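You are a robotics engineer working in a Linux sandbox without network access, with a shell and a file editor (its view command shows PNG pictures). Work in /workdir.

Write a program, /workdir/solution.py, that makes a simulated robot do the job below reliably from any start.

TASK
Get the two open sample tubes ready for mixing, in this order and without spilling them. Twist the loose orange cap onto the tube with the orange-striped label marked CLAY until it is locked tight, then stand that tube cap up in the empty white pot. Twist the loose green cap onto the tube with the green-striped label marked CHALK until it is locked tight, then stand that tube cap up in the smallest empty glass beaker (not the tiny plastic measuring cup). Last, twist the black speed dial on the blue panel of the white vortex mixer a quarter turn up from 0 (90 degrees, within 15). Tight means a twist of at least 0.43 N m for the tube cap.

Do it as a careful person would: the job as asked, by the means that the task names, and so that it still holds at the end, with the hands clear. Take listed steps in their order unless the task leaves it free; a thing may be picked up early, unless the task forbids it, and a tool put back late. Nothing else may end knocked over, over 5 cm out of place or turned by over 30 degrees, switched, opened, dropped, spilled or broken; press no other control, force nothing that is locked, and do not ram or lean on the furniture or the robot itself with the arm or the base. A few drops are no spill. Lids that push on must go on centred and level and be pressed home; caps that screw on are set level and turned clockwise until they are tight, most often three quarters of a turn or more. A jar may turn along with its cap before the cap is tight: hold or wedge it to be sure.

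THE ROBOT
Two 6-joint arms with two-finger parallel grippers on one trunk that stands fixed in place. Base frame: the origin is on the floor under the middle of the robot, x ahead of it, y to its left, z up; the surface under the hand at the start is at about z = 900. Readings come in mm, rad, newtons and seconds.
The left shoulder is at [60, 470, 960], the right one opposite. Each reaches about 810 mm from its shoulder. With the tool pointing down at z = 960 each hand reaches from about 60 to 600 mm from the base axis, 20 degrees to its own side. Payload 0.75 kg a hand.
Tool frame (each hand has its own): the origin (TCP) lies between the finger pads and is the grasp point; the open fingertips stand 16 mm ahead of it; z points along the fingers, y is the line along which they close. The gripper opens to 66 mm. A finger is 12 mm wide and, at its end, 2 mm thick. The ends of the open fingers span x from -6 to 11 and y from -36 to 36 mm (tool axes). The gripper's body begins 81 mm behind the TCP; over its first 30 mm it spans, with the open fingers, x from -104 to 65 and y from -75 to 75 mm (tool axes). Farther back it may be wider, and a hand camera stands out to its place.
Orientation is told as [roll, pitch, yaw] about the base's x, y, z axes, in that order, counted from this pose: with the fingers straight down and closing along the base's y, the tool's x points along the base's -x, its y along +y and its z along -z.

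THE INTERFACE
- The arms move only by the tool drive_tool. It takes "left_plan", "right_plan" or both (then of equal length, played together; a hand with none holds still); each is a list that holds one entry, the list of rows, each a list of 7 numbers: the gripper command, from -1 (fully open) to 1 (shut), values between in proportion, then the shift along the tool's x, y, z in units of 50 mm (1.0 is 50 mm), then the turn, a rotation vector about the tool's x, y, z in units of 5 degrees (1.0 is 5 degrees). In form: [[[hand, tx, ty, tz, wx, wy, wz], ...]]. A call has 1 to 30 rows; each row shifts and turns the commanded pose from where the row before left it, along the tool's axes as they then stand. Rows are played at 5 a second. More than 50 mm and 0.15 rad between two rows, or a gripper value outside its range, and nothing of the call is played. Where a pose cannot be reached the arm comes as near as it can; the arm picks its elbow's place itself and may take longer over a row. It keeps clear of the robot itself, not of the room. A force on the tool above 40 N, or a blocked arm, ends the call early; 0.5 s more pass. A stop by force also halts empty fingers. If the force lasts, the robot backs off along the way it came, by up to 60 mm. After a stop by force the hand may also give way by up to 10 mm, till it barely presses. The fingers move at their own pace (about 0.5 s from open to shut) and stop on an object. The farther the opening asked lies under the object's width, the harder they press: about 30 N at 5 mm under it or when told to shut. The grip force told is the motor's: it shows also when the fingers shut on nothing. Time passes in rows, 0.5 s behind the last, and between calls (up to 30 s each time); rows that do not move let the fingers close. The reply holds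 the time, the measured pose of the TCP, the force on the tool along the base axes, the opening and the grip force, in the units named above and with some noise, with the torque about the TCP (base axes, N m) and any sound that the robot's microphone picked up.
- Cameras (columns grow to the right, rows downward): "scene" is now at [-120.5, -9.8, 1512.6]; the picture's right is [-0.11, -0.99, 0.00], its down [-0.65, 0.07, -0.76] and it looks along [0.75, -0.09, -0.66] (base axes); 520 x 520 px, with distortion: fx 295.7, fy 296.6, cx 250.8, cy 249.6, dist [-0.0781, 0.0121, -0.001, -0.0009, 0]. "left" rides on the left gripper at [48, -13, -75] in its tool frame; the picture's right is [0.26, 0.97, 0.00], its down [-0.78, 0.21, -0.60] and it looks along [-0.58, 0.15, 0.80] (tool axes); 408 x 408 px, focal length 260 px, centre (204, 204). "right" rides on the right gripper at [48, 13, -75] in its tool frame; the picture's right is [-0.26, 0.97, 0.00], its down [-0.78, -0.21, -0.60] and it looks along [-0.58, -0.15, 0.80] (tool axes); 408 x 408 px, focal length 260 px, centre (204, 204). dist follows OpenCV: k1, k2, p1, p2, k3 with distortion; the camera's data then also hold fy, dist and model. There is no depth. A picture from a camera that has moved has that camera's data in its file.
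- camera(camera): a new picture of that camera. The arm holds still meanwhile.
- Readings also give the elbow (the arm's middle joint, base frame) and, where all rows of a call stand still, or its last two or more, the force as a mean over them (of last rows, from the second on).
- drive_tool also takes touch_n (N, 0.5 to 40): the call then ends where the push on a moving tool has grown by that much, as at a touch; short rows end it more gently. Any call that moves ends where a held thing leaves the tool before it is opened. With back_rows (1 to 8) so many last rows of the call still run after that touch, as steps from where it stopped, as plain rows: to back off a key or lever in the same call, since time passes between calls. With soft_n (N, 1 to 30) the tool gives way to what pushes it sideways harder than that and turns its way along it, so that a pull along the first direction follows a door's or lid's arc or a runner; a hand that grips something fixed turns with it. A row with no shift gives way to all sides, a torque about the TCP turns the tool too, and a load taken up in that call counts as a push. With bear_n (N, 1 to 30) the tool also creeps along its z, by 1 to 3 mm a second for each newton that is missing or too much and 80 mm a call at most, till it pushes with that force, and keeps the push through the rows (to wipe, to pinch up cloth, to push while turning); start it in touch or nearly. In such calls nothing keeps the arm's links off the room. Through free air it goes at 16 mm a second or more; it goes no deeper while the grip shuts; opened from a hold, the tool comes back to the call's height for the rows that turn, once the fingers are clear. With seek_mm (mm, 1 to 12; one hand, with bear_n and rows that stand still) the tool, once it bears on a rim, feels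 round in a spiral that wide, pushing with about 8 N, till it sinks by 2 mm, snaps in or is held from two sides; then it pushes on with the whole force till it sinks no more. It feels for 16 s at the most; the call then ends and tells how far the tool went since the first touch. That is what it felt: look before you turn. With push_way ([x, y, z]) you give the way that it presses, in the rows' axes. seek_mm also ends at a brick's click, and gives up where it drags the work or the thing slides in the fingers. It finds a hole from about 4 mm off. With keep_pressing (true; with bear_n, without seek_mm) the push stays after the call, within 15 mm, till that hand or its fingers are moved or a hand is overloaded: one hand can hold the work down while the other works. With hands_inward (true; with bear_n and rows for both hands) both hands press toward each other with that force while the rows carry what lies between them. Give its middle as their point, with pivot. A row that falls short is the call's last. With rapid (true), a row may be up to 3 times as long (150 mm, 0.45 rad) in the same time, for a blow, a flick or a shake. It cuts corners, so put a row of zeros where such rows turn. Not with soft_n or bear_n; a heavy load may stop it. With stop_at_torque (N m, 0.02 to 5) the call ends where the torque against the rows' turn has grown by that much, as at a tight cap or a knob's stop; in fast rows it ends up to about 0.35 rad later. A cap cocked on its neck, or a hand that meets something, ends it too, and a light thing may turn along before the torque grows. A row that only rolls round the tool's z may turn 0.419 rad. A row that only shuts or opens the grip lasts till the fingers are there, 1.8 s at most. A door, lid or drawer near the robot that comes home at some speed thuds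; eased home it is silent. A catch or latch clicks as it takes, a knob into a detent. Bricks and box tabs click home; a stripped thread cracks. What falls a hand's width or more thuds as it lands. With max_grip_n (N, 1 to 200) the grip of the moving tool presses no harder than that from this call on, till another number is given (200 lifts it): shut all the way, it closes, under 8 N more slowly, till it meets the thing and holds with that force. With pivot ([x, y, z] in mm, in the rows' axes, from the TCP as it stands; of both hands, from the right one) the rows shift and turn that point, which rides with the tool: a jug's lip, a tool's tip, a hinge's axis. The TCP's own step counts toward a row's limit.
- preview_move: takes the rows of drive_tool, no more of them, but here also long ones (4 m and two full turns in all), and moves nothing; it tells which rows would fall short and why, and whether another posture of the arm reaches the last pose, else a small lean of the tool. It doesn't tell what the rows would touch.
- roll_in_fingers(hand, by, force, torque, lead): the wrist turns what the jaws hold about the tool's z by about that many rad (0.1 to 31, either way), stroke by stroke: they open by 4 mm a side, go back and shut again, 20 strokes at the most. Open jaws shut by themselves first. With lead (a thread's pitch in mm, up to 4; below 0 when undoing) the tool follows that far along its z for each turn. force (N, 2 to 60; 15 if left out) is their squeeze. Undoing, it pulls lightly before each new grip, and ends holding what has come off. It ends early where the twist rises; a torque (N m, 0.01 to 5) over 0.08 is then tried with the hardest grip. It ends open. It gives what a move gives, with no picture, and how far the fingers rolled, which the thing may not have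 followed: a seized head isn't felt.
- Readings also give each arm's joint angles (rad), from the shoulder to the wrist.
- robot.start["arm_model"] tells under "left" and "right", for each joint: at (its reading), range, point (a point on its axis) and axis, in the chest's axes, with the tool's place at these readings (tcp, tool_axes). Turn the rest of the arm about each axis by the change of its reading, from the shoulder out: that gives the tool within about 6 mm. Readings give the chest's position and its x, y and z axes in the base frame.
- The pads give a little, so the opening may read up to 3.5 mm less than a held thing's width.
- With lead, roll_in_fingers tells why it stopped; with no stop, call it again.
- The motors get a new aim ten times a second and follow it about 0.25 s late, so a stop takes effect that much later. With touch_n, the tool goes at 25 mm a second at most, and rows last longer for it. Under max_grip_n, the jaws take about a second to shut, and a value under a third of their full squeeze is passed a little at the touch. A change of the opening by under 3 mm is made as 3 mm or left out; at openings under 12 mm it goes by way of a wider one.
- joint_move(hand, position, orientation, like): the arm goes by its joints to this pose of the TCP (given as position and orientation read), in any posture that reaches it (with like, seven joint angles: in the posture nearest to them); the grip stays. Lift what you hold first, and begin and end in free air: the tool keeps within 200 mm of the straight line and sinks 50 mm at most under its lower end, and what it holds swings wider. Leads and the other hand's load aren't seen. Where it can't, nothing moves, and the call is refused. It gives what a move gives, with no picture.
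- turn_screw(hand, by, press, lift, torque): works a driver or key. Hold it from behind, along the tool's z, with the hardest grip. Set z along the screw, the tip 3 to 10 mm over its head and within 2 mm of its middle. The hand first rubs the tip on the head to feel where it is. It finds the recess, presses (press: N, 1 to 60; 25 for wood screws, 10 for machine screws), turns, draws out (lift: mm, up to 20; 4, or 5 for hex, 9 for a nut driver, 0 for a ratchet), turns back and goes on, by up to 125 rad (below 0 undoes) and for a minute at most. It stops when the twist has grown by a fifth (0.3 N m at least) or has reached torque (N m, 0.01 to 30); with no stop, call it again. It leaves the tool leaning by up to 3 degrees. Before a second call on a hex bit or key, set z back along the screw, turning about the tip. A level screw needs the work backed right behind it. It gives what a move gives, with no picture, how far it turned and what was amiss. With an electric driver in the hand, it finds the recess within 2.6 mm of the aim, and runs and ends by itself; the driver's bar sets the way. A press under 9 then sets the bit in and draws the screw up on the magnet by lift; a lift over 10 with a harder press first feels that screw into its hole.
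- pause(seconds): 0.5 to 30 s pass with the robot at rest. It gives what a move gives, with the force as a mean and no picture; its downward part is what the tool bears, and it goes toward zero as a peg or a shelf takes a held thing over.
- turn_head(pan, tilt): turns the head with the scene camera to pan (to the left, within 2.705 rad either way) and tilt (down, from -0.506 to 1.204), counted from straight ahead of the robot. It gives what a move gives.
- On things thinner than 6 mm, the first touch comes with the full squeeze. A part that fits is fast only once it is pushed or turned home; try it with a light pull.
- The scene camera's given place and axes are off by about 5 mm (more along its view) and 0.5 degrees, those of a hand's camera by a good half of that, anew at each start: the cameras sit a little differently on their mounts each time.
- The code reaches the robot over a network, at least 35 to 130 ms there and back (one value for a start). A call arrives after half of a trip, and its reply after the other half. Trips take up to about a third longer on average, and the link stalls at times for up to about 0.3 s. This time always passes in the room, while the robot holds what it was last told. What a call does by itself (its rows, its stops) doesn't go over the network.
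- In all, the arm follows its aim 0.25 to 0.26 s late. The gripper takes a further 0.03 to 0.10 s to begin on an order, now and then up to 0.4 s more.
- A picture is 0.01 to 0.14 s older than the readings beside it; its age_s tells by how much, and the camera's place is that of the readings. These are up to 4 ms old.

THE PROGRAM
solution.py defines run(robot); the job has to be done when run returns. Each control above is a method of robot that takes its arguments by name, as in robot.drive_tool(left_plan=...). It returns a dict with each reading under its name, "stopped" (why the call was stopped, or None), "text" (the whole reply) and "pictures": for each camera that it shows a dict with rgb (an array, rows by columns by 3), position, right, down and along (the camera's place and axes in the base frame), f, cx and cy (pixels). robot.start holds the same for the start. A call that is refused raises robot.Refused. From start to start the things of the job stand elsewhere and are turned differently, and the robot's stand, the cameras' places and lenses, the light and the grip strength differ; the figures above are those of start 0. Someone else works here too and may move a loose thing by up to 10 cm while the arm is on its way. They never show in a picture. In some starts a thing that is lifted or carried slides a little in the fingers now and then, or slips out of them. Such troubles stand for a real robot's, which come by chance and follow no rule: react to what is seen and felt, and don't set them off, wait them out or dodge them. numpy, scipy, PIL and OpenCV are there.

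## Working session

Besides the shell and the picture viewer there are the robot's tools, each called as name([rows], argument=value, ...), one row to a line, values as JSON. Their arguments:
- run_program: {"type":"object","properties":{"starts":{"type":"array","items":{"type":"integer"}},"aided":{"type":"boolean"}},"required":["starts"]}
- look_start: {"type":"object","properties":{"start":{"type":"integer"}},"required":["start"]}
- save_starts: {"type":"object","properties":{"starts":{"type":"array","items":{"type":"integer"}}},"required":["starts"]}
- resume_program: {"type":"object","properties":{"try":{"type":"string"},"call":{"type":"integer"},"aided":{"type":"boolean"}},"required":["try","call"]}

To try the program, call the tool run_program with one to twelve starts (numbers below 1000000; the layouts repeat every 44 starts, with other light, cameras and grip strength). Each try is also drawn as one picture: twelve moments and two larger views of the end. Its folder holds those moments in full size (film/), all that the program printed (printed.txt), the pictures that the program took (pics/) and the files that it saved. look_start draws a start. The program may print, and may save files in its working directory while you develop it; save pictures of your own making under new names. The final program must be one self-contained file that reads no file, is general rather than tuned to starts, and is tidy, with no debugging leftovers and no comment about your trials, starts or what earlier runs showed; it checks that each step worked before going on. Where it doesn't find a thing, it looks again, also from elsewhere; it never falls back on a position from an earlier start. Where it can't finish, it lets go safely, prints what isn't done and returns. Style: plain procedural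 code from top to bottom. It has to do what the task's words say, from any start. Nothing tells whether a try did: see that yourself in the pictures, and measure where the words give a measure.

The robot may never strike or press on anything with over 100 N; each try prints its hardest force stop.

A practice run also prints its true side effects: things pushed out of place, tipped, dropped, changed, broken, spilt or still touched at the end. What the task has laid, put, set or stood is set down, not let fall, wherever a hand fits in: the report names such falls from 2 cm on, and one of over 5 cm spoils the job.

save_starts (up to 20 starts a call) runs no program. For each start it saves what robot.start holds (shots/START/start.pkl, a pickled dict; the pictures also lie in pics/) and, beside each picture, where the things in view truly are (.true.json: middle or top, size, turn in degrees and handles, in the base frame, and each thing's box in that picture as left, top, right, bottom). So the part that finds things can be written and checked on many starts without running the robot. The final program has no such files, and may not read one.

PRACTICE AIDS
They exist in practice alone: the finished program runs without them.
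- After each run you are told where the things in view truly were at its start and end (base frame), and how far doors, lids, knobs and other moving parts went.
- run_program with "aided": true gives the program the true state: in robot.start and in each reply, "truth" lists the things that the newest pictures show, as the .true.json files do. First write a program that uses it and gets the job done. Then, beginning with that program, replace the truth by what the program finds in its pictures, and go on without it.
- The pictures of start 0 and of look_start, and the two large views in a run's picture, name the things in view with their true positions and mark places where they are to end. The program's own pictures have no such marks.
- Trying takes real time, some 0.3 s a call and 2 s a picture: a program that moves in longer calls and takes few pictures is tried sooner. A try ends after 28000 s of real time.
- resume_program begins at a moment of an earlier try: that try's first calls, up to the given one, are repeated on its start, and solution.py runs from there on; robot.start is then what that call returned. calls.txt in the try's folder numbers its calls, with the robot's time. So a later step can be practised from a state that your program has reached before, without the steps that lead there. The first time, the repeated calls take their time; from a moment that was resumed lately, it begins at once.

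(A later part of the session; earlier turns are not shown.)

View /workdir/tmp/a.png

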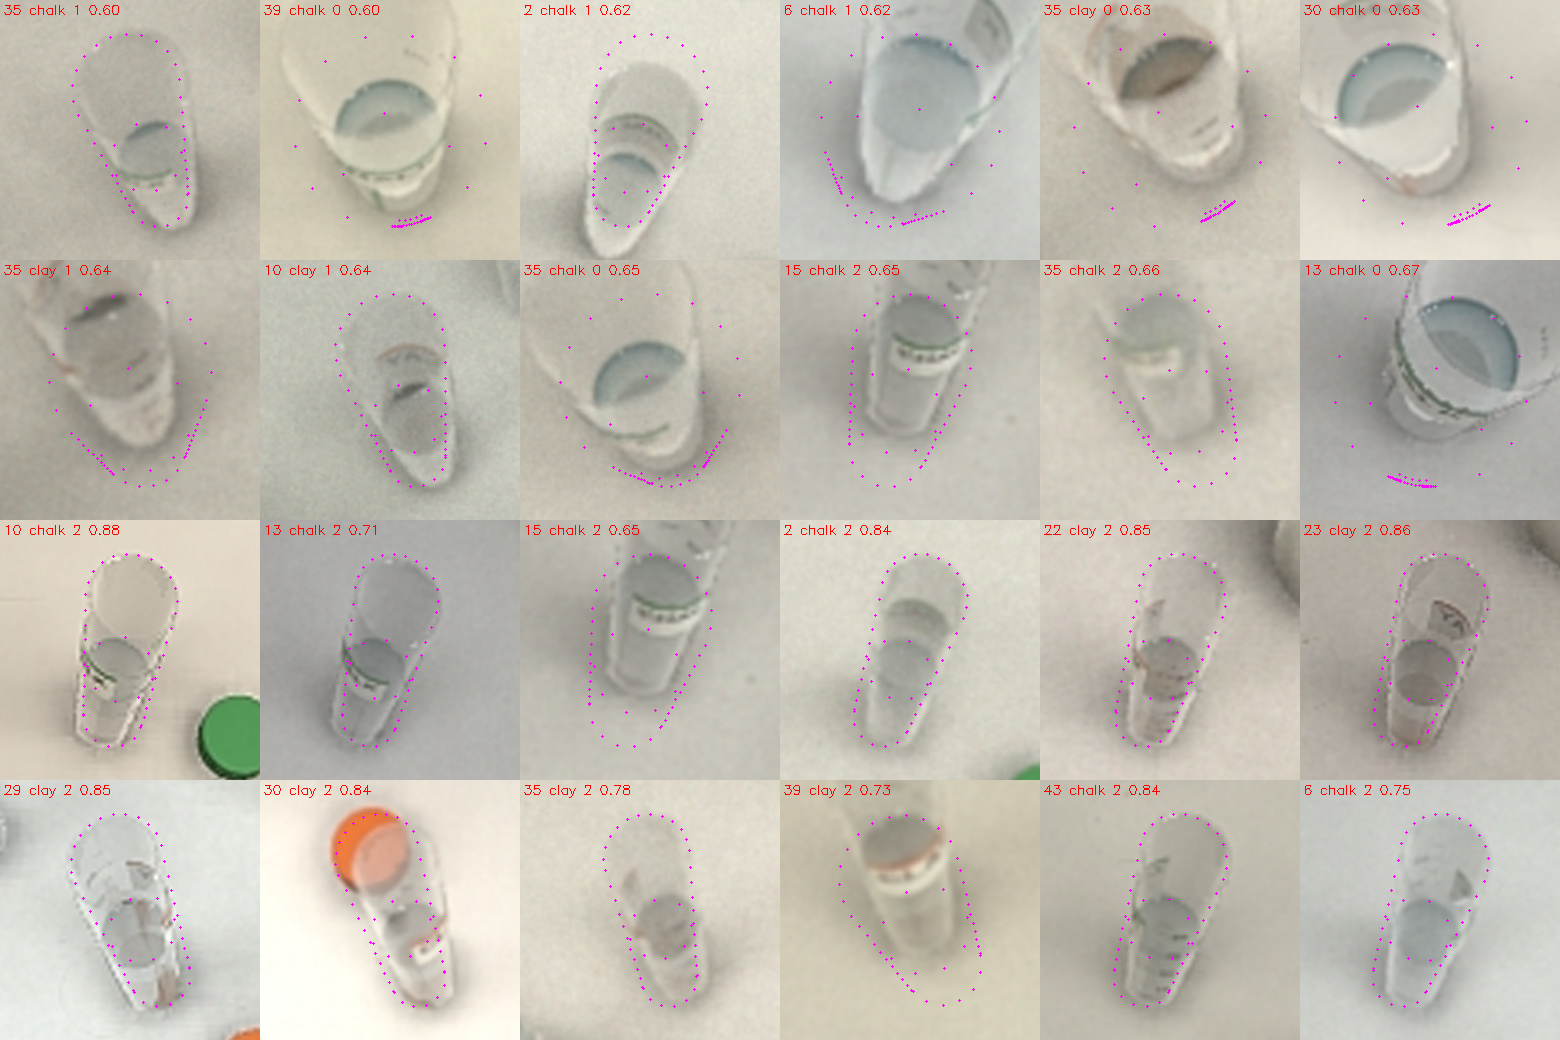

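```bash
cd /workdir; ls; ls src tools dev exp; cat src/0_head.py src/a_arm.py
```

```text
__pycache__
dev
exp
pics
runs
shots
solution.py
src
start0
tmp
tools
dev:
__pycache__
capfit.py
data.py
harness.py
kin.py
layouts0.pkl
layouts_raw.pkl
manh.py
mock.py

exp:
common.py
e1.py
e2.py
e3.py
e4.py
e5.py

src:
0_head.py
a_arm.py
b_view.py
c_outline.py

tools:
camerr.py
evalfit.py
evalsurvey.py
layouts.py
meanpatch.py
mk.sh
mont.py
pics.py
sagfit.py
showshots.py
summ.py
t1.py
t2.py
t3.py
tagpics.py
taufit.py
tipfit.py
tips.py
"""Cap two sample tubes, stand them in the pot and the beaker, and set the mixer's dial."""
import warnings

import cv2
import numpy as np
from scipy.optimize import least_squares
from scipy.spatial.transform import Rotation

warnings.filterwarnings("ignore", message="Gimbal lock")

# The robot (mm, rad).
HANDS = ("left", "right")
SHOULDER = {"left": np.array([60.0, 470, 960]), "right": np.array([60.0, -470, 960])}
UPPER_ARM, FOREARM, HAND_LENGTH, ELBOW_BEND = 305.85, 300.0, 199.7, 0.196
JOINT_LOW = np.array([-3.0, -1.75, 0.1, -3.0, -1.78, -3.0])
JOINT_HIGH = np.array([3.0, 1.2, 3.0, 3.0, 2.17, 3.0])
JOINT_DEADBAND = np.array([0.0008, 0.0012, 0.0015, 0.003, 0.003, 0.004])
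TOOL_DOWN = np.diag([-1.0, 1.0, -1.0])
FULL_OPENING = 66.0
FINGER_OUTLINE = np.array([[12.4, 13.6, -6], [9.2, 0, 16], [-1.2, 0, 16], [-11.9, 2.9, -14]])
UP = np.array([0.0, 0.0, 1.0])

# The things (mm).
TABLE = 900.0

state = {}


class Trouble(Exception):
    """A step didn't work as meant."""

# ---------------------------------------------------------------- arm geometry

def turn(axis, angle):
    """Rotation matrix about a unit axis."""
    return Rotation.from_rotvec(np.multiply(axis, angle)).as_matrix()


def turn_y(angle):
    c, s = np.cos(angle), np.sin(angle)
    return np.array([[c, 0, s], [0, 1, 0], [-s, 0, c]])


def turn_z(angle):
    c, s = np.cos(angle), np.sin(angle)
    return np.array([[c, -s, 0], [s, c, 0], [0, 0, 1]])


def rotvec(matrix):
    return Rotation.from_matrix(matrix).as_rotvec()


def unit(v):
    return v / np.linalg.norm(v, axis=-1, keepdims=True)


def at_height(point, z):
    return np.array([point[0], point[1], z], float)


def tool_axes(heading, dip, roll=0.0):
    """Tool pointing along a heading and dipping under the horizon, its camera underneath."""
    return turn_z(heading) @ turn_y(dip + np.pi / 2) @ turn_z(roll)


def outward(hand, point):
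    """Heading from a hand's shoulder to a point."""
    return np.arctan2(point[1] - SHOULDER[hand][1], point[0] - SHOULDER[hand][0])


def span(hand, point):
    """Horizontal distance from a hand's shoulder to a point."""
    return np.hypot(point[1] - SHOULDER[hand][1], point[0] - SHOULDER[hand][0])


def forward(hand, q):
    """TCP, tool axes and elbow for six joint angles."""
    base = turn_z(q[0])
    elbow = SHOULDER[hand] + (base @ turn_y(q[1] + ELBOW_BEND))[:, 2] * UPPER_ARM
    forearm = base @ turn_y(q[1] + q[2])
    axes = forearm @ turn_z(q[3]) @ turn_y(q[4]) @ turn_z(q[5])
    return elbow + forearm[:, 2] * FOREARM + axes[:, 2] * HAND_LENGTH, axes, elbow


def inverse(hand, point, axes, near=None):
    """Joint angles for a pose (elbow up, wrist nearest to `near`); None if out of reach."""
    wrist = point - axes[:, 2] * HAND_LENGTH - SHOULDER[hand]
    cosine = (wrist @ wrist - UPPER_ARM ** 2 - FOREARM ** 2) / (2 * UPPER_ARM * FOREARM)
    if abs(cosine) > 0.992:
        return None
    bend = np.arccos(cosine)
    heading = np.arctan2(wrist[1], wrist[0])
    lean = (np.arctan2(np.hypot(wrist[0], wrist[1]), wrist[2])
            - np.arctan2(FOREARM * np.sin(bend), UPPER_ARM + FOREARM * cosine))
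    local = (turn_z(heading) @ turn_y(lean + bend)).T @ axes
    pitch, twist = np.arccos(np.clip(local[2, 2], -1, 1)), np.arctan2(local[1, 2], local[0, 2])
    if abs(twist - (0.0 if near is None else near[3])) > np.pi / 2:
        pitch, twist = -pitch, twist - np.pi * np.sign(twist)
    rest = (turn_z(twist) @ turn_y(pitch)).T @ local
    q = np.array([heading, lean - ELBOW_BEND, bend + ELBOW_BEND,
                  twist, pitch, np.arctan2(rest[1, 0], rest[0, 0])])
    return q if np.all((q > JOINT_LOW) & (q < JOINT_HIGH)) else None


def give(q):
    """How far each soft joint sags under gravity, and how far friction makes it trail."""
    angles = np.cumsum([q[1], q[2], q[4]]) + [ELBOW_BEND, 0, 0]
    load = np.sin(angles) @ [0.61, 0.60, 0.20]
    sag = np.array([0, 0.026 * load, 0.006, 0, 0.004 * np.sin(angles[2]), 0])
    drag = np.array([0.0025, 0.004 + 0.0135 * load, 0.006, 0.0025, 0.0035, 0.0025])
    return sag, drag


# ---------------------------------------------------------------- moving

def call(name, **arguments):
    """Use one control of the robot and keep its readings."""
    reply = getattr(state["robot"], name)(**arguments)
    if "clock" in reply:
        state["reading"] = reply
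    return reply


def pose(hand):
    reading = state["reading"]
    angles = Rotation.from_euler("xyz", reading[hand + "_orientation"])
    return np.array(reading[hand + "_position"]), angles.as_matrix() @ TOOL_DOWN


def joints(hand):
    q = np.delete(state["reading"][hand + "_joint angles"], 2)
    return q * [-1, 1, 1, -1, 1, -1] if hand == "left" else q


def gap(hand):
    return state["reading"][hand + "_finger_gap"]


def rows_between(hand, start, end):
    """The rows that take the commanded pose from start to end."""
    shift, spin = end[0] - start[0], rotvec(start[1].T @ end[1])
    count = int(max(np.linalg.norm(shift) / 48, np.linalg.norm(spin) / 0.145)) + 1
    rows = []
    for k in range(count):
        axes = start[1] @ turn(spin, k / count)
        step = np.r_[axes.T @ shift / 50, np.degrees(spin) / 5] / count
        rows.append([state["grip"][hand]] + step.tolist())
    return rows


def follow(hand, poses, **options):
    """Drive through poses, a row each, leading every joint by its sag and its friction."""
    q = inverse(hand, *pose(hand), joints(hand))
    q = joints(hand) if q is None else q
    way = state["way"][hand].copy()
    sag, drag = give(q)
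    aim = forward(hand, q - sag + drag * way)
    rows, ways = [], []
    for point, axes in poses:
        goal = inverse(hand, point, axes, q)
        if goal is None:
            raise Trouble(f"the {hand} arm can't reach {np.round(point)}")
        moving = abs(goal - q) > JOINT_DEADBAND
        way = np.where(moving, np.sign(goal - q), way)
        q = np.where(moving, goal, q)
        sag, drag = give(q)
        last, aim = aim, forward(hand, q - sag + drag * way)
        new = rows_between(hand, last, aim)
        rows += new
        ways += [way] * len(new)
    for k in range(0, len(rows), 30):
        reply = call("drive_tool", **{hand + "_plan": [rows[k:k + 30]]}, **options)
        if reply["stopped"]:
            slacken(hand)
            return reply["stopped"]
        state["way"][hand] = ways[min(k + 29, len(rows) - 1)]
    return None


def slacken(hand):
    """Note that the robot has made the measured pose its commanded one."""
    sag, drag = give(joints(hand))
    state["way"][hand] = np.clip(sag / drag, -1, 1)


def line(start, end, step=30.0, spin_step=0.11):
    """Poses along a straight line, easing into the last one."""
    spin = rotvec(end[1] @ start[1].T)
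    count = max(np.linalg.norm(end[0] - start[0]) / step, np.linalg.norm(spin) / spin_step)
    shares = np.arange(1, int(count) + 2) / (int(count) + 1)
    if count > 0.6:
        shares = np.r_[shares[:-1], 1 - 0.3 * shares[0], 1]
    return [(start[0] + (end[0] - start[0]) * s, turn(spin, s) @ start[1]) for s in shares]


def move(hand, point, axes=None, within=1.5, step=30.0):
    """Go straight to a pose and correct until the readings lie near enough to it."""
    axes = pose(hand)[1] if axes is None else axes
    for attempt in range(5):
        here = pose(hand)
        off = np.linalg.norm(point - here[0])
        askew = np.linalg.norm(rotvec(axes @ here[1].T))
        if off < within and askew < 0.008 + 0.004 * within:
            break
        stopped = follow(hand, line(here, (point, axes), step))
        if stopped:
            raise Trouble(f"the {hand} hand was stopped: {stopped}")


def swing(hand, point, axes):
    """Go by the joints to a pose in free air."""
    q, before = inverse(hand, point, axes), joints(hand)
    if q is None:
        raise Trouble(f"the {hand} arm can't reach {np.round(point)}")
    way = np.sign(q - before)
    sag, drag = give(q)
    aim, aim_axes, _ = forward(hand, q - sag + drag * way)
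    like = np.insert(q * [-1, 1, 1, -1, 1, -1] if hand == "left" else q, 2, 0.0)
    call("joint_move", hand=hand, position=aim.tolist(), like=like.tolist(),
         orientation=Rotation.from_matrix(aim_axes @ TOOL_DOWN).as_euler("xyz").tolist())
    state["way"][hand] = way


def set_grip(hand, opening, **options):
    """Ask for an opening in mm; 0 shuts the fingers."""
    state["grip"][hand] = float(np.clip(1 - 2 * opening / FULL_OPENING, -1, 1))
    row = [state["grip"][hand], 0, 0, 0, 0, 0, 0]
    call("drive_tool", **{hand + "_plan": [[row]]}, **options)
```

```bash
cd /workdir; cat src/b_view.py src/c_outline.py; cat tools/evalfit.py tools/tagpics.py dev/data.py
```

```text
# ---------------------------------------------------------------- pictures

def view_of(picture):
    """A picture with its camera's place, axes and lens, and its colours on a log scale."""
    colours = np.log(np.asarray(picture["rgb"], np.float32) + 12)
    place = np.array(picture["position"], float)
    return {"place": place, "pivot": place,
            "axes": np.array([picture["right"], picture["down"], picture["along"]], float).T,
            "focal": np.array([picture["f"], picture.get("fy", picture["f"])], float),
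            "centre": np.array([picture["cx"], picture["cy"]], float),
            "dist": picture.get("dist"), "colours": colours, "grey": colours.mean(2),
            "open": np.pad(np.ones(np.subtract(colours.shape[:2], 4), np.float32), 2)}


def project(view, points):
    """Pixels of points in the base frame."""
    local = (points - view["place"]) @ view["axes"]
    flat = local[..., :2] / np.maximum(local[..., 2:], 1.0)
    if view["dist"] is not None:
        k1, k2, p1, p2, k3 = view["dist"]
        r2 = (flat ** 2).sum(-1, keepdims=True)
        gain = 1 + r2 * (k1 + r2 * (k2 + r2 * k3)) + 2 * (flat @ [[p2], [p1]])
        flat = flat * gain + r2 * [p2, p1]
    return view["centre"] + view["focal"] * flat


def sample(image, pixels):
    """Interpolated values of an image at an array of pixels."""
    flat = pixels.reshape(-1, 2).astype(np.float32)
    padded = np.resize(flat, (len(flat) // 1024 + 1, 1024, 2))
    values = cv2.remap(image, padded, None, cv2.INTER_LINEAR, borderMode=cv2.BORDER_REPLICATE)
    return values.reshape(-1, *image.shape[2:])[:len(flat)].reshape(pixels.shape[:-1] + image.shape[2:])


def finger_corners(hand):
    """The corners of both fingers' outlines in the base frame, as the readings place them."""
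    point, axes = pose(hand)
    corners = (FINGER_OUTLINE + [0, gap(hand) / 2, 0]) * np.array([[[1, -1, 1]], [[1, 1, 1]]])
    return point + corners @ axes.T


def hand_view(hand, picture):
    """A hand camera's picture, its place corrected and the fingers masked out."""
    view = view_of(picture)
    view["pivot"], axes = pose(hand)
    view["place"] = view["place"] + axes @ state["eye"][hand]
    hidden = np.zeros(view["open"].shape, np.uint8)
    for back, tip, heel, root in project(view, finger_corners(hand)):
        wedge = [tip + 600 * unit(back - tip), tip, heel, heel + 600 * unit(root - heel)]
        cv2.fillPoly(hidden, [np.round(wedge).astype(np.int32)], 1)
    view["open"] *= 1 - cv2.dilate(hidden, np.ones((7, 7), np.uint8))
    return view


def calibrate_eye(hand, view):
    """Find how far a hand's camera sits from its given place, by the fingertips against the table."""
    corners = finger_corners(hand)
    along = np.diff(corners, axis=1)[:, :, None]
    points = corners[:, :-1, None] + np.linspace(0.1, 0.9, 6)[:, None] * along
    shift = np.zeros(3)
    for reach in (22, 14, 8, 4):
        pixels = project(view, points - shift)
        normals = unit(project(view, points - shift + 0.01 * along) - pixels) @ [[0, 1], [-1, 0]]
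        normals[0] *= -1
        offsets = np.arange(-reach, reach + 0.1, 0.25)
        across = pixels[..., None, :] + normals[..., None, :] * offsets[:, None]
        rise = np.gradient(sample(cv2.GaussianBlur(np.exp(view["grey"]), (0, 0), 0.7), across), axis=-1)
        edges = pixels + normals * offsets[rise.argmax(-1)][..., None]
        fit = least_squares(lambda s: ((project(view, points - s) - edges) * normals).sum(-1).ravel(),
                            shift, loss="soft_l1")
        shift = fit.x
    if np.mean(abs(fit.fun) < 1) < 0.9:
        return False
    state["eye"][hand] = state["eye"][hand] + shift @ pose(hand)[1]
    return True
# ---------------------------------------------------------------- fitting the outlines of round things

def ring(height, radius, start, end, pieces, kind):
    """Pieces of a circle. Its near half runs from -1 to 1, its far half from 1 to 3."""
    marks = np.linspace(start, end, pieces + 1)
    return [(height, height, radius, radius, a, b, *kind) for a, b in zip(marks, marks[1:])]


def flanks(low, high, low_radius, high_radius, pieces, kind):
    """Pieces of the two sides of a round thing's silhouette."""
    heights, radii = np.linspace(low, high, pieces + 1), np.linspace(low_radius, high_radius, pieces + 1)
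    left = [(heights[k], heights[k + 1], radii[k], radii[k + 1], 1, 1, *kind) for k in range(pieces)]
    return left + [(b, a, s, r, -1, -1, *kind) for a, b, r, s, *_ in left]


def outline(view, shape, feet, axes):
    """Pixels along the pieces of a shape's outline, for each of many poses."""
    shares = np.linspace(0, 1, 5)
    height, radius, mark = (shape[:, k, None] + (shape[:, k + 1] - shape[:, k])[:, None] * shares for k in (0, 2, 4))
    toward = view["place"] - feet
    toward = toward - axes * (toward * axes).sum(1, keepdims=True)
    distance = np.linalg.norm(toward, axis=1)[:, None, None]
    graze = np.arccos(np.minimum(1.1 * radius.max() / distance, 0.98))
    angle = graze * np.clip(mark, -1, 1) + (np.pi - graze) * np.maximum(mark - 1, 0)
    frame = np.stack([unit(toward), np.cross(axes, unit(toward)), axes], 1)
    local = np.stack(np.broadcast_arrays(radius * np.cos(angle), radius * np.sin(angle), height), -1)
    return project(view, feet[:, None, None] + local @ frame[:, None])


def evidence(view, shape, feet, axes, width=1.5):
    """How well the picture shows a shape in each of many poses, from -1 to 1."""
    pixels = outline(view, shape, feet, axes)
    along = np.diff(pixels, axis=2)
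    length = np.linalg.norm(along, axis=-1) + 1e-6
    middles = pixels[:, :, :-1] + along / 2
    outward_step = along[..., ::-1] * [-width, width] / length[..., None]
    seen = sample(view["open"], middles) * length
    inside, on, outside = ((sample(view["grey"], middles + k * outward_step) * seen).sum(2) / length.sum(2) for k in (-1, 0, 1))
    step, dark_line = outside - inside, (outside + inside) / 2 - on
    strength = shape[:, 6] * step + shape[:, 7] * dark_line + shape[:, 8] * np.hypot(step, 1.5 * dark_line)
    weight = np.sqrt(length.sum(2))
    return (weight * strength / np.sqrt(1 + strength ** 2)).sum(1) / weight.sum(1)


def climb(score, start, spread, rounds=10):
    """Maximise a score of many parameters by sampling in a shrinking cloud."""
    random = np.random.default_rng(0)
    best, cloud = np.array(start, float), np.diag(np.square(spread))
    for _ in range(rounds):
        tries = np.vstack([best, random.multivariate_normal(best, cloud, 300)])
        scores = score(tries)
        elite = tries[np.argsort(-scores)[:25]]
        best, cloud = elite.mean(0), 0.25 * cloud + 1.1 * np.cov(elite.T)
    return best, score(best[None])[0]


def apparent(view, poses):
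    """Where upright things seem to be when the camera is truly tipped by the last two numbers."""
    tip = np.c_[poses[:, 3:], 0 * poses[:, 0]]
    return poses[:, :3] - np.cross(tip, poses[:, :3] - view["pivot"]), unit(UP - np.cross(tip, UP))


def fit_upright(view, shape, guess, reach, tip=(0.0, 0.0), tip_doubt=0.05, height_doubt=6.0, starts=4):
    """Find a standing thing near a guess; gives its score, its foot and the camera's tipping."""
    prior = np.r_[guess, tip]
    pixel = np.linalg.norm(guess + shape[:, 0].mean() * UP - view["place"]) / view["focal"][0]
    offsets = np.arange(-reach, reach + 0.1, 2 * pixel)
    grid = prior + np.array([[x, y, 0, 0, 0] for x in offsets for y in offsets])
    soft = dict(view, grey=cv2.GaussianBlur(view["grey"], (0, 0), 1.2))
    sharp = dict(view, grey=cv2.GaussianBlur(view["grey"], (0, 0), 0.6))
    rough = np.concatenate([evidence(soft, shape, *apparent(view, part), width=2.5)
                            for part in np.array_split(grid, len(grid) // 2000 + 1)])

    def score(poses, picture=sharp, width=1.3):
        doubt = (poses[:, 2:] - prior[2:]) / [height_doubt, tip_doubt, tip_doubt]
        return evidence(picture, shape, *apparent(view, poses), width) - 0.012 * (doubt ** 2).sum(1)

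    fits = []
    for _, start in peaks(rough, grid, 6 * pixel, starts):
        spread = np.array([3 * pixel, 3 * pixel, 0.6 * height_doubt, 0.5 * tip_doubt, 0.5 * tip_doubt])
        start = climb(lambda poses: score(poses, soft, 2.5), start, spread, 6)[0]
        fits.append(climb(score, start, 0.5 * spread))
    best, value = max(fits, key=lambda fit: fit[1])
    return value, best[:3], best[3:]


def peaks(scores, places, apart, count):
    """The best-scored places, no two close together."""
    best = []
    while len(best) < count and len(scores):
        top = scores.argmax()
        best.append((scores[top], places[top]))
        far = np.linalg.norm(places[:, :2] - places[top, :2], axis=1) > apart
        scores, places = scores[far], places[far]
    return best


FAINT_STEP, CLEAR_STEP, DARK_LINE = (30, 0, 0), (6, 0, 0), (0, 20, 0)
SHAPES = {
    "tube": np.array(ring(110, 14.3, 1, 3, 6, FAINT_STEP) + flanks(2, 110, 12.8, 14.3, 5, FAINT_STEP)
                     + ring(0, 12.6, -1, 1, 3, FAINT_STEP) + ring(54, 12.3, -1, 3, 4, FAINT_STEP)),
    "pot": np.array(ring(90, 28.5, -1, 3, 12, CLEAR_STEP) + ring(0, 28, -1, 1, 3, (0, 0, 8))
                    + flanks(5, 85, 28, 31, 2, (0, 0, 12))),
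    "beaker": np.array(ring(70, 26.5, -1, 3, 12, DARK_LINE) + flanks(5, 65, 24.5, 24.5, 3, DARK_LINE)
                       + ring(0, 24, -1, 1, 3, FAINT_STEP)),
    "cap": np.array(ring(12, 18, 1, 3, 8, (2, 0, 0)) + flanks(0, 12, 18, 18, 1, (2, 0, 0))
                    + ring(0, 18, -1, 1, 8, (2, 0, 0))),
}
import sys,time;sys.path.insert(0,'/workdir/dev');sys.path.insert(0,'/workdir');sys.path.insert(0,'/workdir/tools')
from tagpics import *; import solution as S; from data import layout
from multiprocessing import Pool
np.set_printoptions(suppress=True,precision=1,linewidth=160)
ALL=list(tagged()); EYE={}
for s,name,far,cam,p,rd in ALL:
    if (s,cam) in EYE or cam=='scene' or name.startswith('grip'): continue
    S.state.update(reading=rd,eye={cam:np.zeros(3)})
    if S.calibrate_eye(cam,S.hand_view(cam,p)): EYE[s,cam]=S.state['eye'][cam]
KIND=dict(clay='tube',chalk='tube',pot='pot',beaker='beaker',orange='cap',green='cap')
def truth(s,name):
    l=layout(s); return np.r_[l['tubes'][name=='chalk'] if KIND[name]=='tube' else l[name],900]
def getview(i):
    s,name,far,cam,p,rd=ALL[i]; S.state.update(reading=rd,eye={cam:EYE.get((s,cam),np.zeros(3))}); return S.hand_view(cam,p)
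def overlay(rgb,px,label,size=130,out=260):
    c=(px.reshape(-1,2).max(0)+px.reshape(-1,2).min(0))/2; size=max(60,np.ptp(px.reshape(-1,2),axis=0).max()*1.35); k=out/size
    M=np.array([[k,0,out/2-k*c[0]],[0,k,out/2-k*c[1]]]); im=cv2.warpAffine(rgb[...,::-1].copy(),M,(out,out),flags=cv2.INTER_CUBIC)
    for q in px[:,::2].reshape(-1,2): cv2.circle(im,tuple(np.round((q-c)*k+out/2).astype(int).tolist()),1,(255,0,255),-1)
    cv2.putText(im,label,(3,14),0,.45,(0,0,255),1); return im
def one(i):
    s,name,far,cam,p,rd=ALL[i]; v=getview(i); T=truth(s,name); sh=S.SHAPES[KIND[name]]
    val,foot,tip=S.fit_upright(v,sh,T+[8,-8,0],35)
    px=S.outline(v,sh,*S.apparent(v,np.r_[foot,tip][None]))[0]
    return (s,name,far,cam,val,foot-T,np.degrees(tip),overlay(p['rgb'],px,f'{s} {name} {far} {val:.2f}'),foot,tip,i)
if __name__=='__main__':
    idx=[i for i,a in enumerate(ALL) if KIND.get(a[1])==sys.argv[1]]; t=time.time()
    R=Pool(2).map(one,idx); print(len(R),time.time()-t,len(EYE)); pickle.dump([r[:7]+r[8:] for r in R],open(f'/workdir/tmp/fit_{sys.argv[1]}.pkl','wb'))
    last=None
    for r in R:
        if r[:2]!=last: print('\n',r[0],r[1],r[3][0],end=' '); last=r[:2]
        print('| %.2f'%r[4],*np.round(r[5]).astype(int),'t',*r[6].round(1),end=' ')
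    grid([r[7] for r in sorted(R,key=lambda r:r[4])[:12]]+[r[7] for r in R[::max(1,len(R)//12)][:12]],6)
import sys,pickle,glob,cv2,numpy as np
def tagged(pattern='/workdir/runs/024_start*'):
    for d in sorted(glob.glob(pattern)):
        s=int(d.split('start')[-1])
        for n,k,r in pickle.load(open(d+'/log.pkl','rb')):
            if 'tag' in r: yield s,r['tag'][0],r['tag'][1].get('far'),k['camera'],r['pictures'][k['camera']],r['tag'][2]
def grid(ims,cols,out='/workdir/tmp/a.png'):
    ims=list(ims)
    while len(ims)%cols: ims.append(ims[0]*0)
    cv2.imwrite(out,np.vstack([np.hstack(ims[i:i+cols]) for i in range(0,len(ims),cols)]))
if __name__=='__main__':
    ims=[]
    for s,name,far,cam,p,rd in tagged():
        if eval(sys.argv[1]):
            im=p['rgb'][...,::-1].copy(); cv2.putText(im,f'{s} {name} {far} {cam}',(3,14),0,.5,(0,0,255),1); ims.append(im)
    grid(ims[:int(sys.argv[3])],int(sys.argv[2]))
import pickle,json,numpy as np,sys
sys.path.insert(0,'/workdir/dev')
L0=pickle.load(open('/workdir/dev/layouts0.pkl','rb'))
def layout(s):
    l=L0[s%44]; d=np.array(l['dial'][0],float)
    return dict(tubes=[np.array(t,float) for t in sorted(l['tubes'],key=lambda p:p[1])],pot=np.array(l['pot'][0],float),beaker=np.array(l['beaker'][0],float),dial=d,green=d+[-243,-88],orange=d+[-243,-248],shift=d-[593,158])
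def shot(s,cam='scene'):
    st=pickle.load(open(f'/workdir/shots/{s}/start.pkl','rb'))
    return st['pictures'][cam],json.load(open(f'/workdir/shots/{s}/pics/000_{cam}.true.json'))['things']
```

```bash
cd /workdir; python tools/tagpics.py "s==15 and name in ('clay','chalk','pot','beaker','orange','green','dial')" 4 12; cat exp/e5.py; cat exp/common.py; ls start0/pics; python -c "
import json;print(json.dumps(json.load(open('shots/0/pics/000_scene.true.json')))[:3000])"
```

```text
def init(robot):
    robot=Log(robot); state.update(robot=robot,reading=robot.start,way={h:np.zeros(6) for h in HANDS},grip={h:(-1.0 if robot.start[h+'_finger_gap']>60 else 1.0) for h in HANDS}); return robot
def show(h,tag=''):
    r=state['reading']; print(tag,round(r['clock'],1),h[0],r[h+'_position'],r[h+'_orientation'],r[h+'_ft_force'],r[h+'_ft_torque'],r[h+'_finger_gap'],r[h+'_finger_force'],r['stopped'] or '')
def tr(name,near):
    T=[t for t in state['reading']['truth'] if t['name']==name]
    if not T: return dict(centre=[0,0,0],yaw=0,tilt=0)
    return min(T,key=lambda t:np.linalg.norm(np.array(t['centre'][:2])-near[:2]))
def ts(t): return f"{t['centre']} yaw {t['yaw']} tilt {t['tilt']}"
def extra(r):
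    return [l for l in r['text'].split('\n') if not l.startswith(('left_','right_','chest','head','clock'))]
def st(tag,C='left',H='right',tube=np.array([351,158,955.])):
    r=state['reading']; c,t=tr('tube cap',tube),tr('sample tube',tube); print(tag,round(r['clock'],1),r[C+'_position'],'F',r[C+'_ft_force'][2],'T',r[C+'_ft_torque'][2],r[H+'_ft_torque'][2],'gap',r[C+'_finger_gap'],'q7',r[C+'_joint angles'][6],'|',[int(v) for v in c['centre']],c['yaw'],c['tilt'],[int(v) for v in t['centre']],t['yaw'],t['tilt'],*[e[:250] for e in extra(r) if 'joints allow' not in e])
def look(C='left'):
    call('camera',camera=C); call('pause',seconds=.5)
    tube=np.array([351,158,955.]); return tr('tube cap',tube),tr('sample tube',tube)
def s2(tag):
    r=state['reading']; tube=np.array([351,158,955.]); c,t=tr('tube cap',tube),tr('sample tube',tube)
    print(tag,'T %.2f %.2f'%(r['left_ft_torque'][2],r['right_ft_torque'][2]),'F',r['left_ft_force'][2],r['right_ft_force'][2],'g',r['left_finger_gap'],r['right_finger_gap'],'rel',int((c['yaw']-t['yaw'])%360),'tube',[int(v) for v in t['centre']],int(t['yaw']),t['tilt'],[e[:60] for e in extra(r) if 'joints allow' not in e] or '')
from data import layout
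def nearer(p): return min(HANDS,key=lambda h:span(h,p))
def park(h): swing(h,np.array([280,400 if h=='left' else -400,1200.]),tool_axes(-0.3 if h=='left' else 0.3,1.4))
def pic(h,tag,**k):
    r=call('camera',camera=h); r['tag']=(tag,k,state['reading'])
def run(robot):
    import os
    lay=layout(int(os.getcwd().split('start')[-1]))
    robot=init(robot)
    try:
        for h in HANDS: park(h); pic(h,'park')
        call('turn_head',pan=0,tilt=0.75)
        for k in range(3): pic('scene','scene')
        for h in HANDS:
            side=1 if h=='left' else -1
            for name,P in (('clay',lay['tubes'][0]),('chalk',lay['tubes'][1]),('pot',lay['pot']),('beaker',lay['beaker'])):
                if nearer(P)!=h: continue
                try:
                    tube=name in('clay','chalk')
                    A=tool_axes(outward(h,P)+0.3*side,0.9 if tube else 0.42,np.pi); fw=unit(A[:,2]*[1,1,0])
                    swing(h,at_height(P,1190)-fw*130,A); pic(h,name,far=2)
                    if tube:
                        move(h,at_height(P,1000)-A[:,2]*100,A,within=5); pic(h,name,far=1)
                        move(h,at_height(P,1000)-A[:,2]*48,A,within=4); pic(h,name,far=0)
                    else:
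                        move(h,at_height(P,1125)-fw*60,A,within=5); pic(h,name,far=1)
                        move(h,at_height(P,1125),A,within=5); pic(h,name,far=0)
                    move(h,at_height(P,1190)-fw*130,A,within=20)
                except (Trouble,robot.Refused) as e: print(name,h,str(e)[:100])
            for name in('orange','green'):
                P=lay[name]
                if nearer(P)!=h: continue
                try:
                    A=tool_axes(outward(h,P),np.pi/2,0.5)
                    swing(h,at_height(P,1180)-unit(np.r_[P-SHOULDER[h][:2],0])*70,tool_axes(outward(h,P),1.3,0.5)); move(h,at_height(P,1040),A,within=5); pic(h,name,far=1)
                    if min(np.linalg.norm(P-t) for t in lay['tubes'])>120: move(h,at_height(P,945),A,within=3); pic(h,name,far=0); move(h,at_height(P,1040),A,within=20)
                    move(h,at_height(P,1180)-unit(np.r_[P-SHOULDER[h][:2],0])*70,tool_axes(outward(h,P),1.3,0.5),within=20)
                except (Trouble,robot.Refused) as e: print(name,h,str(e)[:100])
            if h=='left':
                try:
                    D=at_height(lay['dial'],953); A=tool_axes(0,0.63,np.pi*0.75)
                    swing(h,D-A[:,2]*150+[0,0,130],A); move(h,D-A[:,2]*150+[0,0,30],A,within=5); pic(h,'dial',far=1)
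                    move(h,D-A[:,2]*150+[0,0,130],A,within=20)
                except (Trouble,robot.Refused) as e: print('dial',h,str(e)[:100])
            park(h)
            set_grip(h,30); pic(h,'grip30'); set_grip(h,0); pic(h,'grip0'); print(h,state['reading'][h+'_finger_force']); set_grip(h,66)
    finally: robot.save()
def init(robot):
    robot=Log(robot); state.update(robot=robot,reading=robot.start,way={h:np.zeros(6) for h in HANDS},grip={h:(-1.0 if robot.start[h+'_finger_gap']>60 else 1.0) for h in HANDS}); return robot
def show(h,tag=''):
    r=state['reading']; print(tag,round(r['clock'],1),h[0],r[h+'_position'],r[h+'_orientation'],r[h+'_ft_force'],r[h+'_ft_torque'],r[h+'_finger_gap'],r[h+'_finger_force'],r['stopped'] or '')
def tr(name,near):
    T=[t for t in state['reading']['truth'] if t['name']==name]
    if not T: return dict(centre=[0,0,0],yaw=0,tilt=0)
    return min(T,key=lambda t:np.linalg.norm(np.array(t['centre'][:2])-near[:2]))
def ts(t): return f"{t['centre']} yaw {t['yaw']} tilt {t['tilt']}"
def extra(r):
    return [l for l in r['text'].split('\n') if not l.startswith(('left_','right_','chest','head','clock'))]
def st(tag,C='left',H='right',tube=np.array([351,158,955.])):
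    r=state['reading']; c,t=tr('tube cap',tube),tr('sample tube',tube); print(tag,round(r['clock'],1),r[C+'_position'],'F',r[C+'_ft_force'][2],'T',r[C+'_ft_torque'][2],r[H+'_ft_torque'][2],'gap',r[C+'_finger_gap'],'q7',r[C+'_joint angles'][6],'|',[int(v) for v in c['centre']],c['yaw'],c['tilt'],[int(v) for v in t['centre']],t['yaw'],t['tilt'],*[e[:250] for e in extra(r) if 'joints allow' not in e])
def look(C='left'):
    call('camera',camera=C); call('pause',seconds=.5)
    tube=np.array([351,158,955.]); return tr('tube cap',tube),tr('sample tube',tube)
def s2(tag):
    r=state['reading']; tube=np.array([351,158,955.]); c,t=tr('tube cap',tube),tr('sample tube',tube)
    print(tag,'T %.2f %.2f'%(r['left_ft_torque'][2],r['right_ft_torque'][2]),'F',r['left_ft_force'][2],r['right_ft_force'][2],'g',r['left_finger_gap'],r['right_finger_gap'],'rel',int((c['yaw']-t['yaw'])%360),'tube',[int(v) for v in t['centre']],int(t['yaw']),t['tilt'],[e[:60] for e in extra(r) if 'joints allow' not in e] or '')
000_left.json
000_left.png
000_right.json
000_right.png
000_scene.json
000_scene.png
{"time_s": 0.0, "things": [{"name": "sample tube", "centre": [493.0, -131.0, 955.0], "size": [30.0, 28.0, 110.0], "yaw": -156.0, "tilt": 0, "foot_top_z": [900.0, 1010.0], "box": [265, 236, 276, 271]}, {"name": "rod pot", "centre": [605.0, -74.0, 945.0], "size": [64.0, 61.0, 90.0], "yaw": -44.0, "tilt": 0, "foot_top_z": [900.0, 990.0], "box": [236, 217, 257, 252]}, {"name": "sample tube", "centre": [461.0, -23.0, 955.0], "size": [30.0, 28.0, 110.0], "yaw": 69.0, "tilt": 0, "foot_top_z": [900.0, 1010.0], "box": [227, 247, 238, 283]}, {"name": "small beaker", "centre": [681.0, 67.0, 936.0], "size": [55.0, 54.0, 71.0], "yaw": -46.0, "tilt": 0, "foot_top_z": [900.0, 971.0], "box": [194, 212, 211, 238]}, {"name":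 "vortex speed dial", "centre": [593.0, 158.0, 953.0], "handles": [[592.0, 158.0, 953.0]], "moves": "turns", "axis": [0.81, 0.0, -0.59], "pivot": [600.0, 158.0, 948.0], "now": 0.0, "shut_open": [0.0, 180.0], "box": [166, 236, 176, 246]}, {"name": "tube cap", "centre": [341.0, -490.0, 993.0], "size": [36.0, 36.0, 12.0], "yaw": -110.0, "tilt": 0, "foot_top_z": [987.0, 999.0], "box": [412, 266, 429, 279]}, {"name": "tube cap", "centre": [350.0, 70.0, 906.0], "size": [36.0, 36.0, 12.0], "yaw": -90.0, "tilt": 0, "foot_top_z": [900.0, 912.0], "box": [193, 306, 208, 320]}, {"name": "sample tube", "centre": [341.0, -490.0, 948.0], "size": [30.0, 28.0, 96.0], "yaw": -110.0, "tilt": 0, "foot_top_z": [900.0, 996.0], "box": [403, 275, 424, 300]}, {"name": "syringe tip cap", "centre": [390.0, -672.0, 908.0], "size": [12.0, 12.0, 16.0], "yaw": -90.0, "tilt": 0, "foot_top_z": [900.0, 916.0]}, {"name": "steel nut", "centre": [369.0, -590.0, 902.0], "size": [12.0, 11.0, 5.0], "yaw": -75.0, "tilt": 0, "foot_top_z": [900.0, 905.0]}, {"name": "tube cap", "centre": [350.0, -90.0, 906.0], "size": [36.0, 36.0, 12.0], "yaw": -90.0, "tilt": 0, "foot_top_z": [900.0, 912.0], "box": [256, 300, 270, 314]}, {"name": "run key", "centre": [514.0, -579.0, 945.0], "handles": [[513.0, -579.0, 947.0]], "moves": "slides", "axis": [0.31, 0.0, -0.95], "now": -0.0, "shut_open": [0.0, 2.0], "box": [408, 239, 416, 244]}, {"name": "glass beaker", "centre": [408.0, -437.0, 945.0], "size": [74.0, 72.0, 89.0], "yaw": -115.0, "tilt": 0, "foot_top_z": [900.0, 989.0], "box": [368, 249, 405, 289]}, {"name": "stop key", "centre": [514.0, -555.0, 945.0], "handles": [[513.0, -555.0, 947.0]], "moves": "slides", "axis": [0.31, 0.0, -0.95], "now": -0.0, "shut_open": [0.0, 2.0], "box": [401, 239, 409, 245]}, {"name": "volume key",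 "centre": [514.0, -531.0, 945.0], "handles": [[513.0, -531.0, 947.0]], "moves": "slides", "axis": [0.31, 0.0, -0.95], "now": -0.0, "shut_open": [0.0, 2.0], "box": [394, 240, 402, 245]}, {"name": "rate key", "centre": [514.0, -507.0, 945.0], "handles": [[513.0, -507.0, 947.0]], "moves": "slides", "axis": [0.31, 0.0, -0.95], "now": -0.0, "shut_open": [0.0, 2.0], "box": [386, 240, 394, 246]}]}
```

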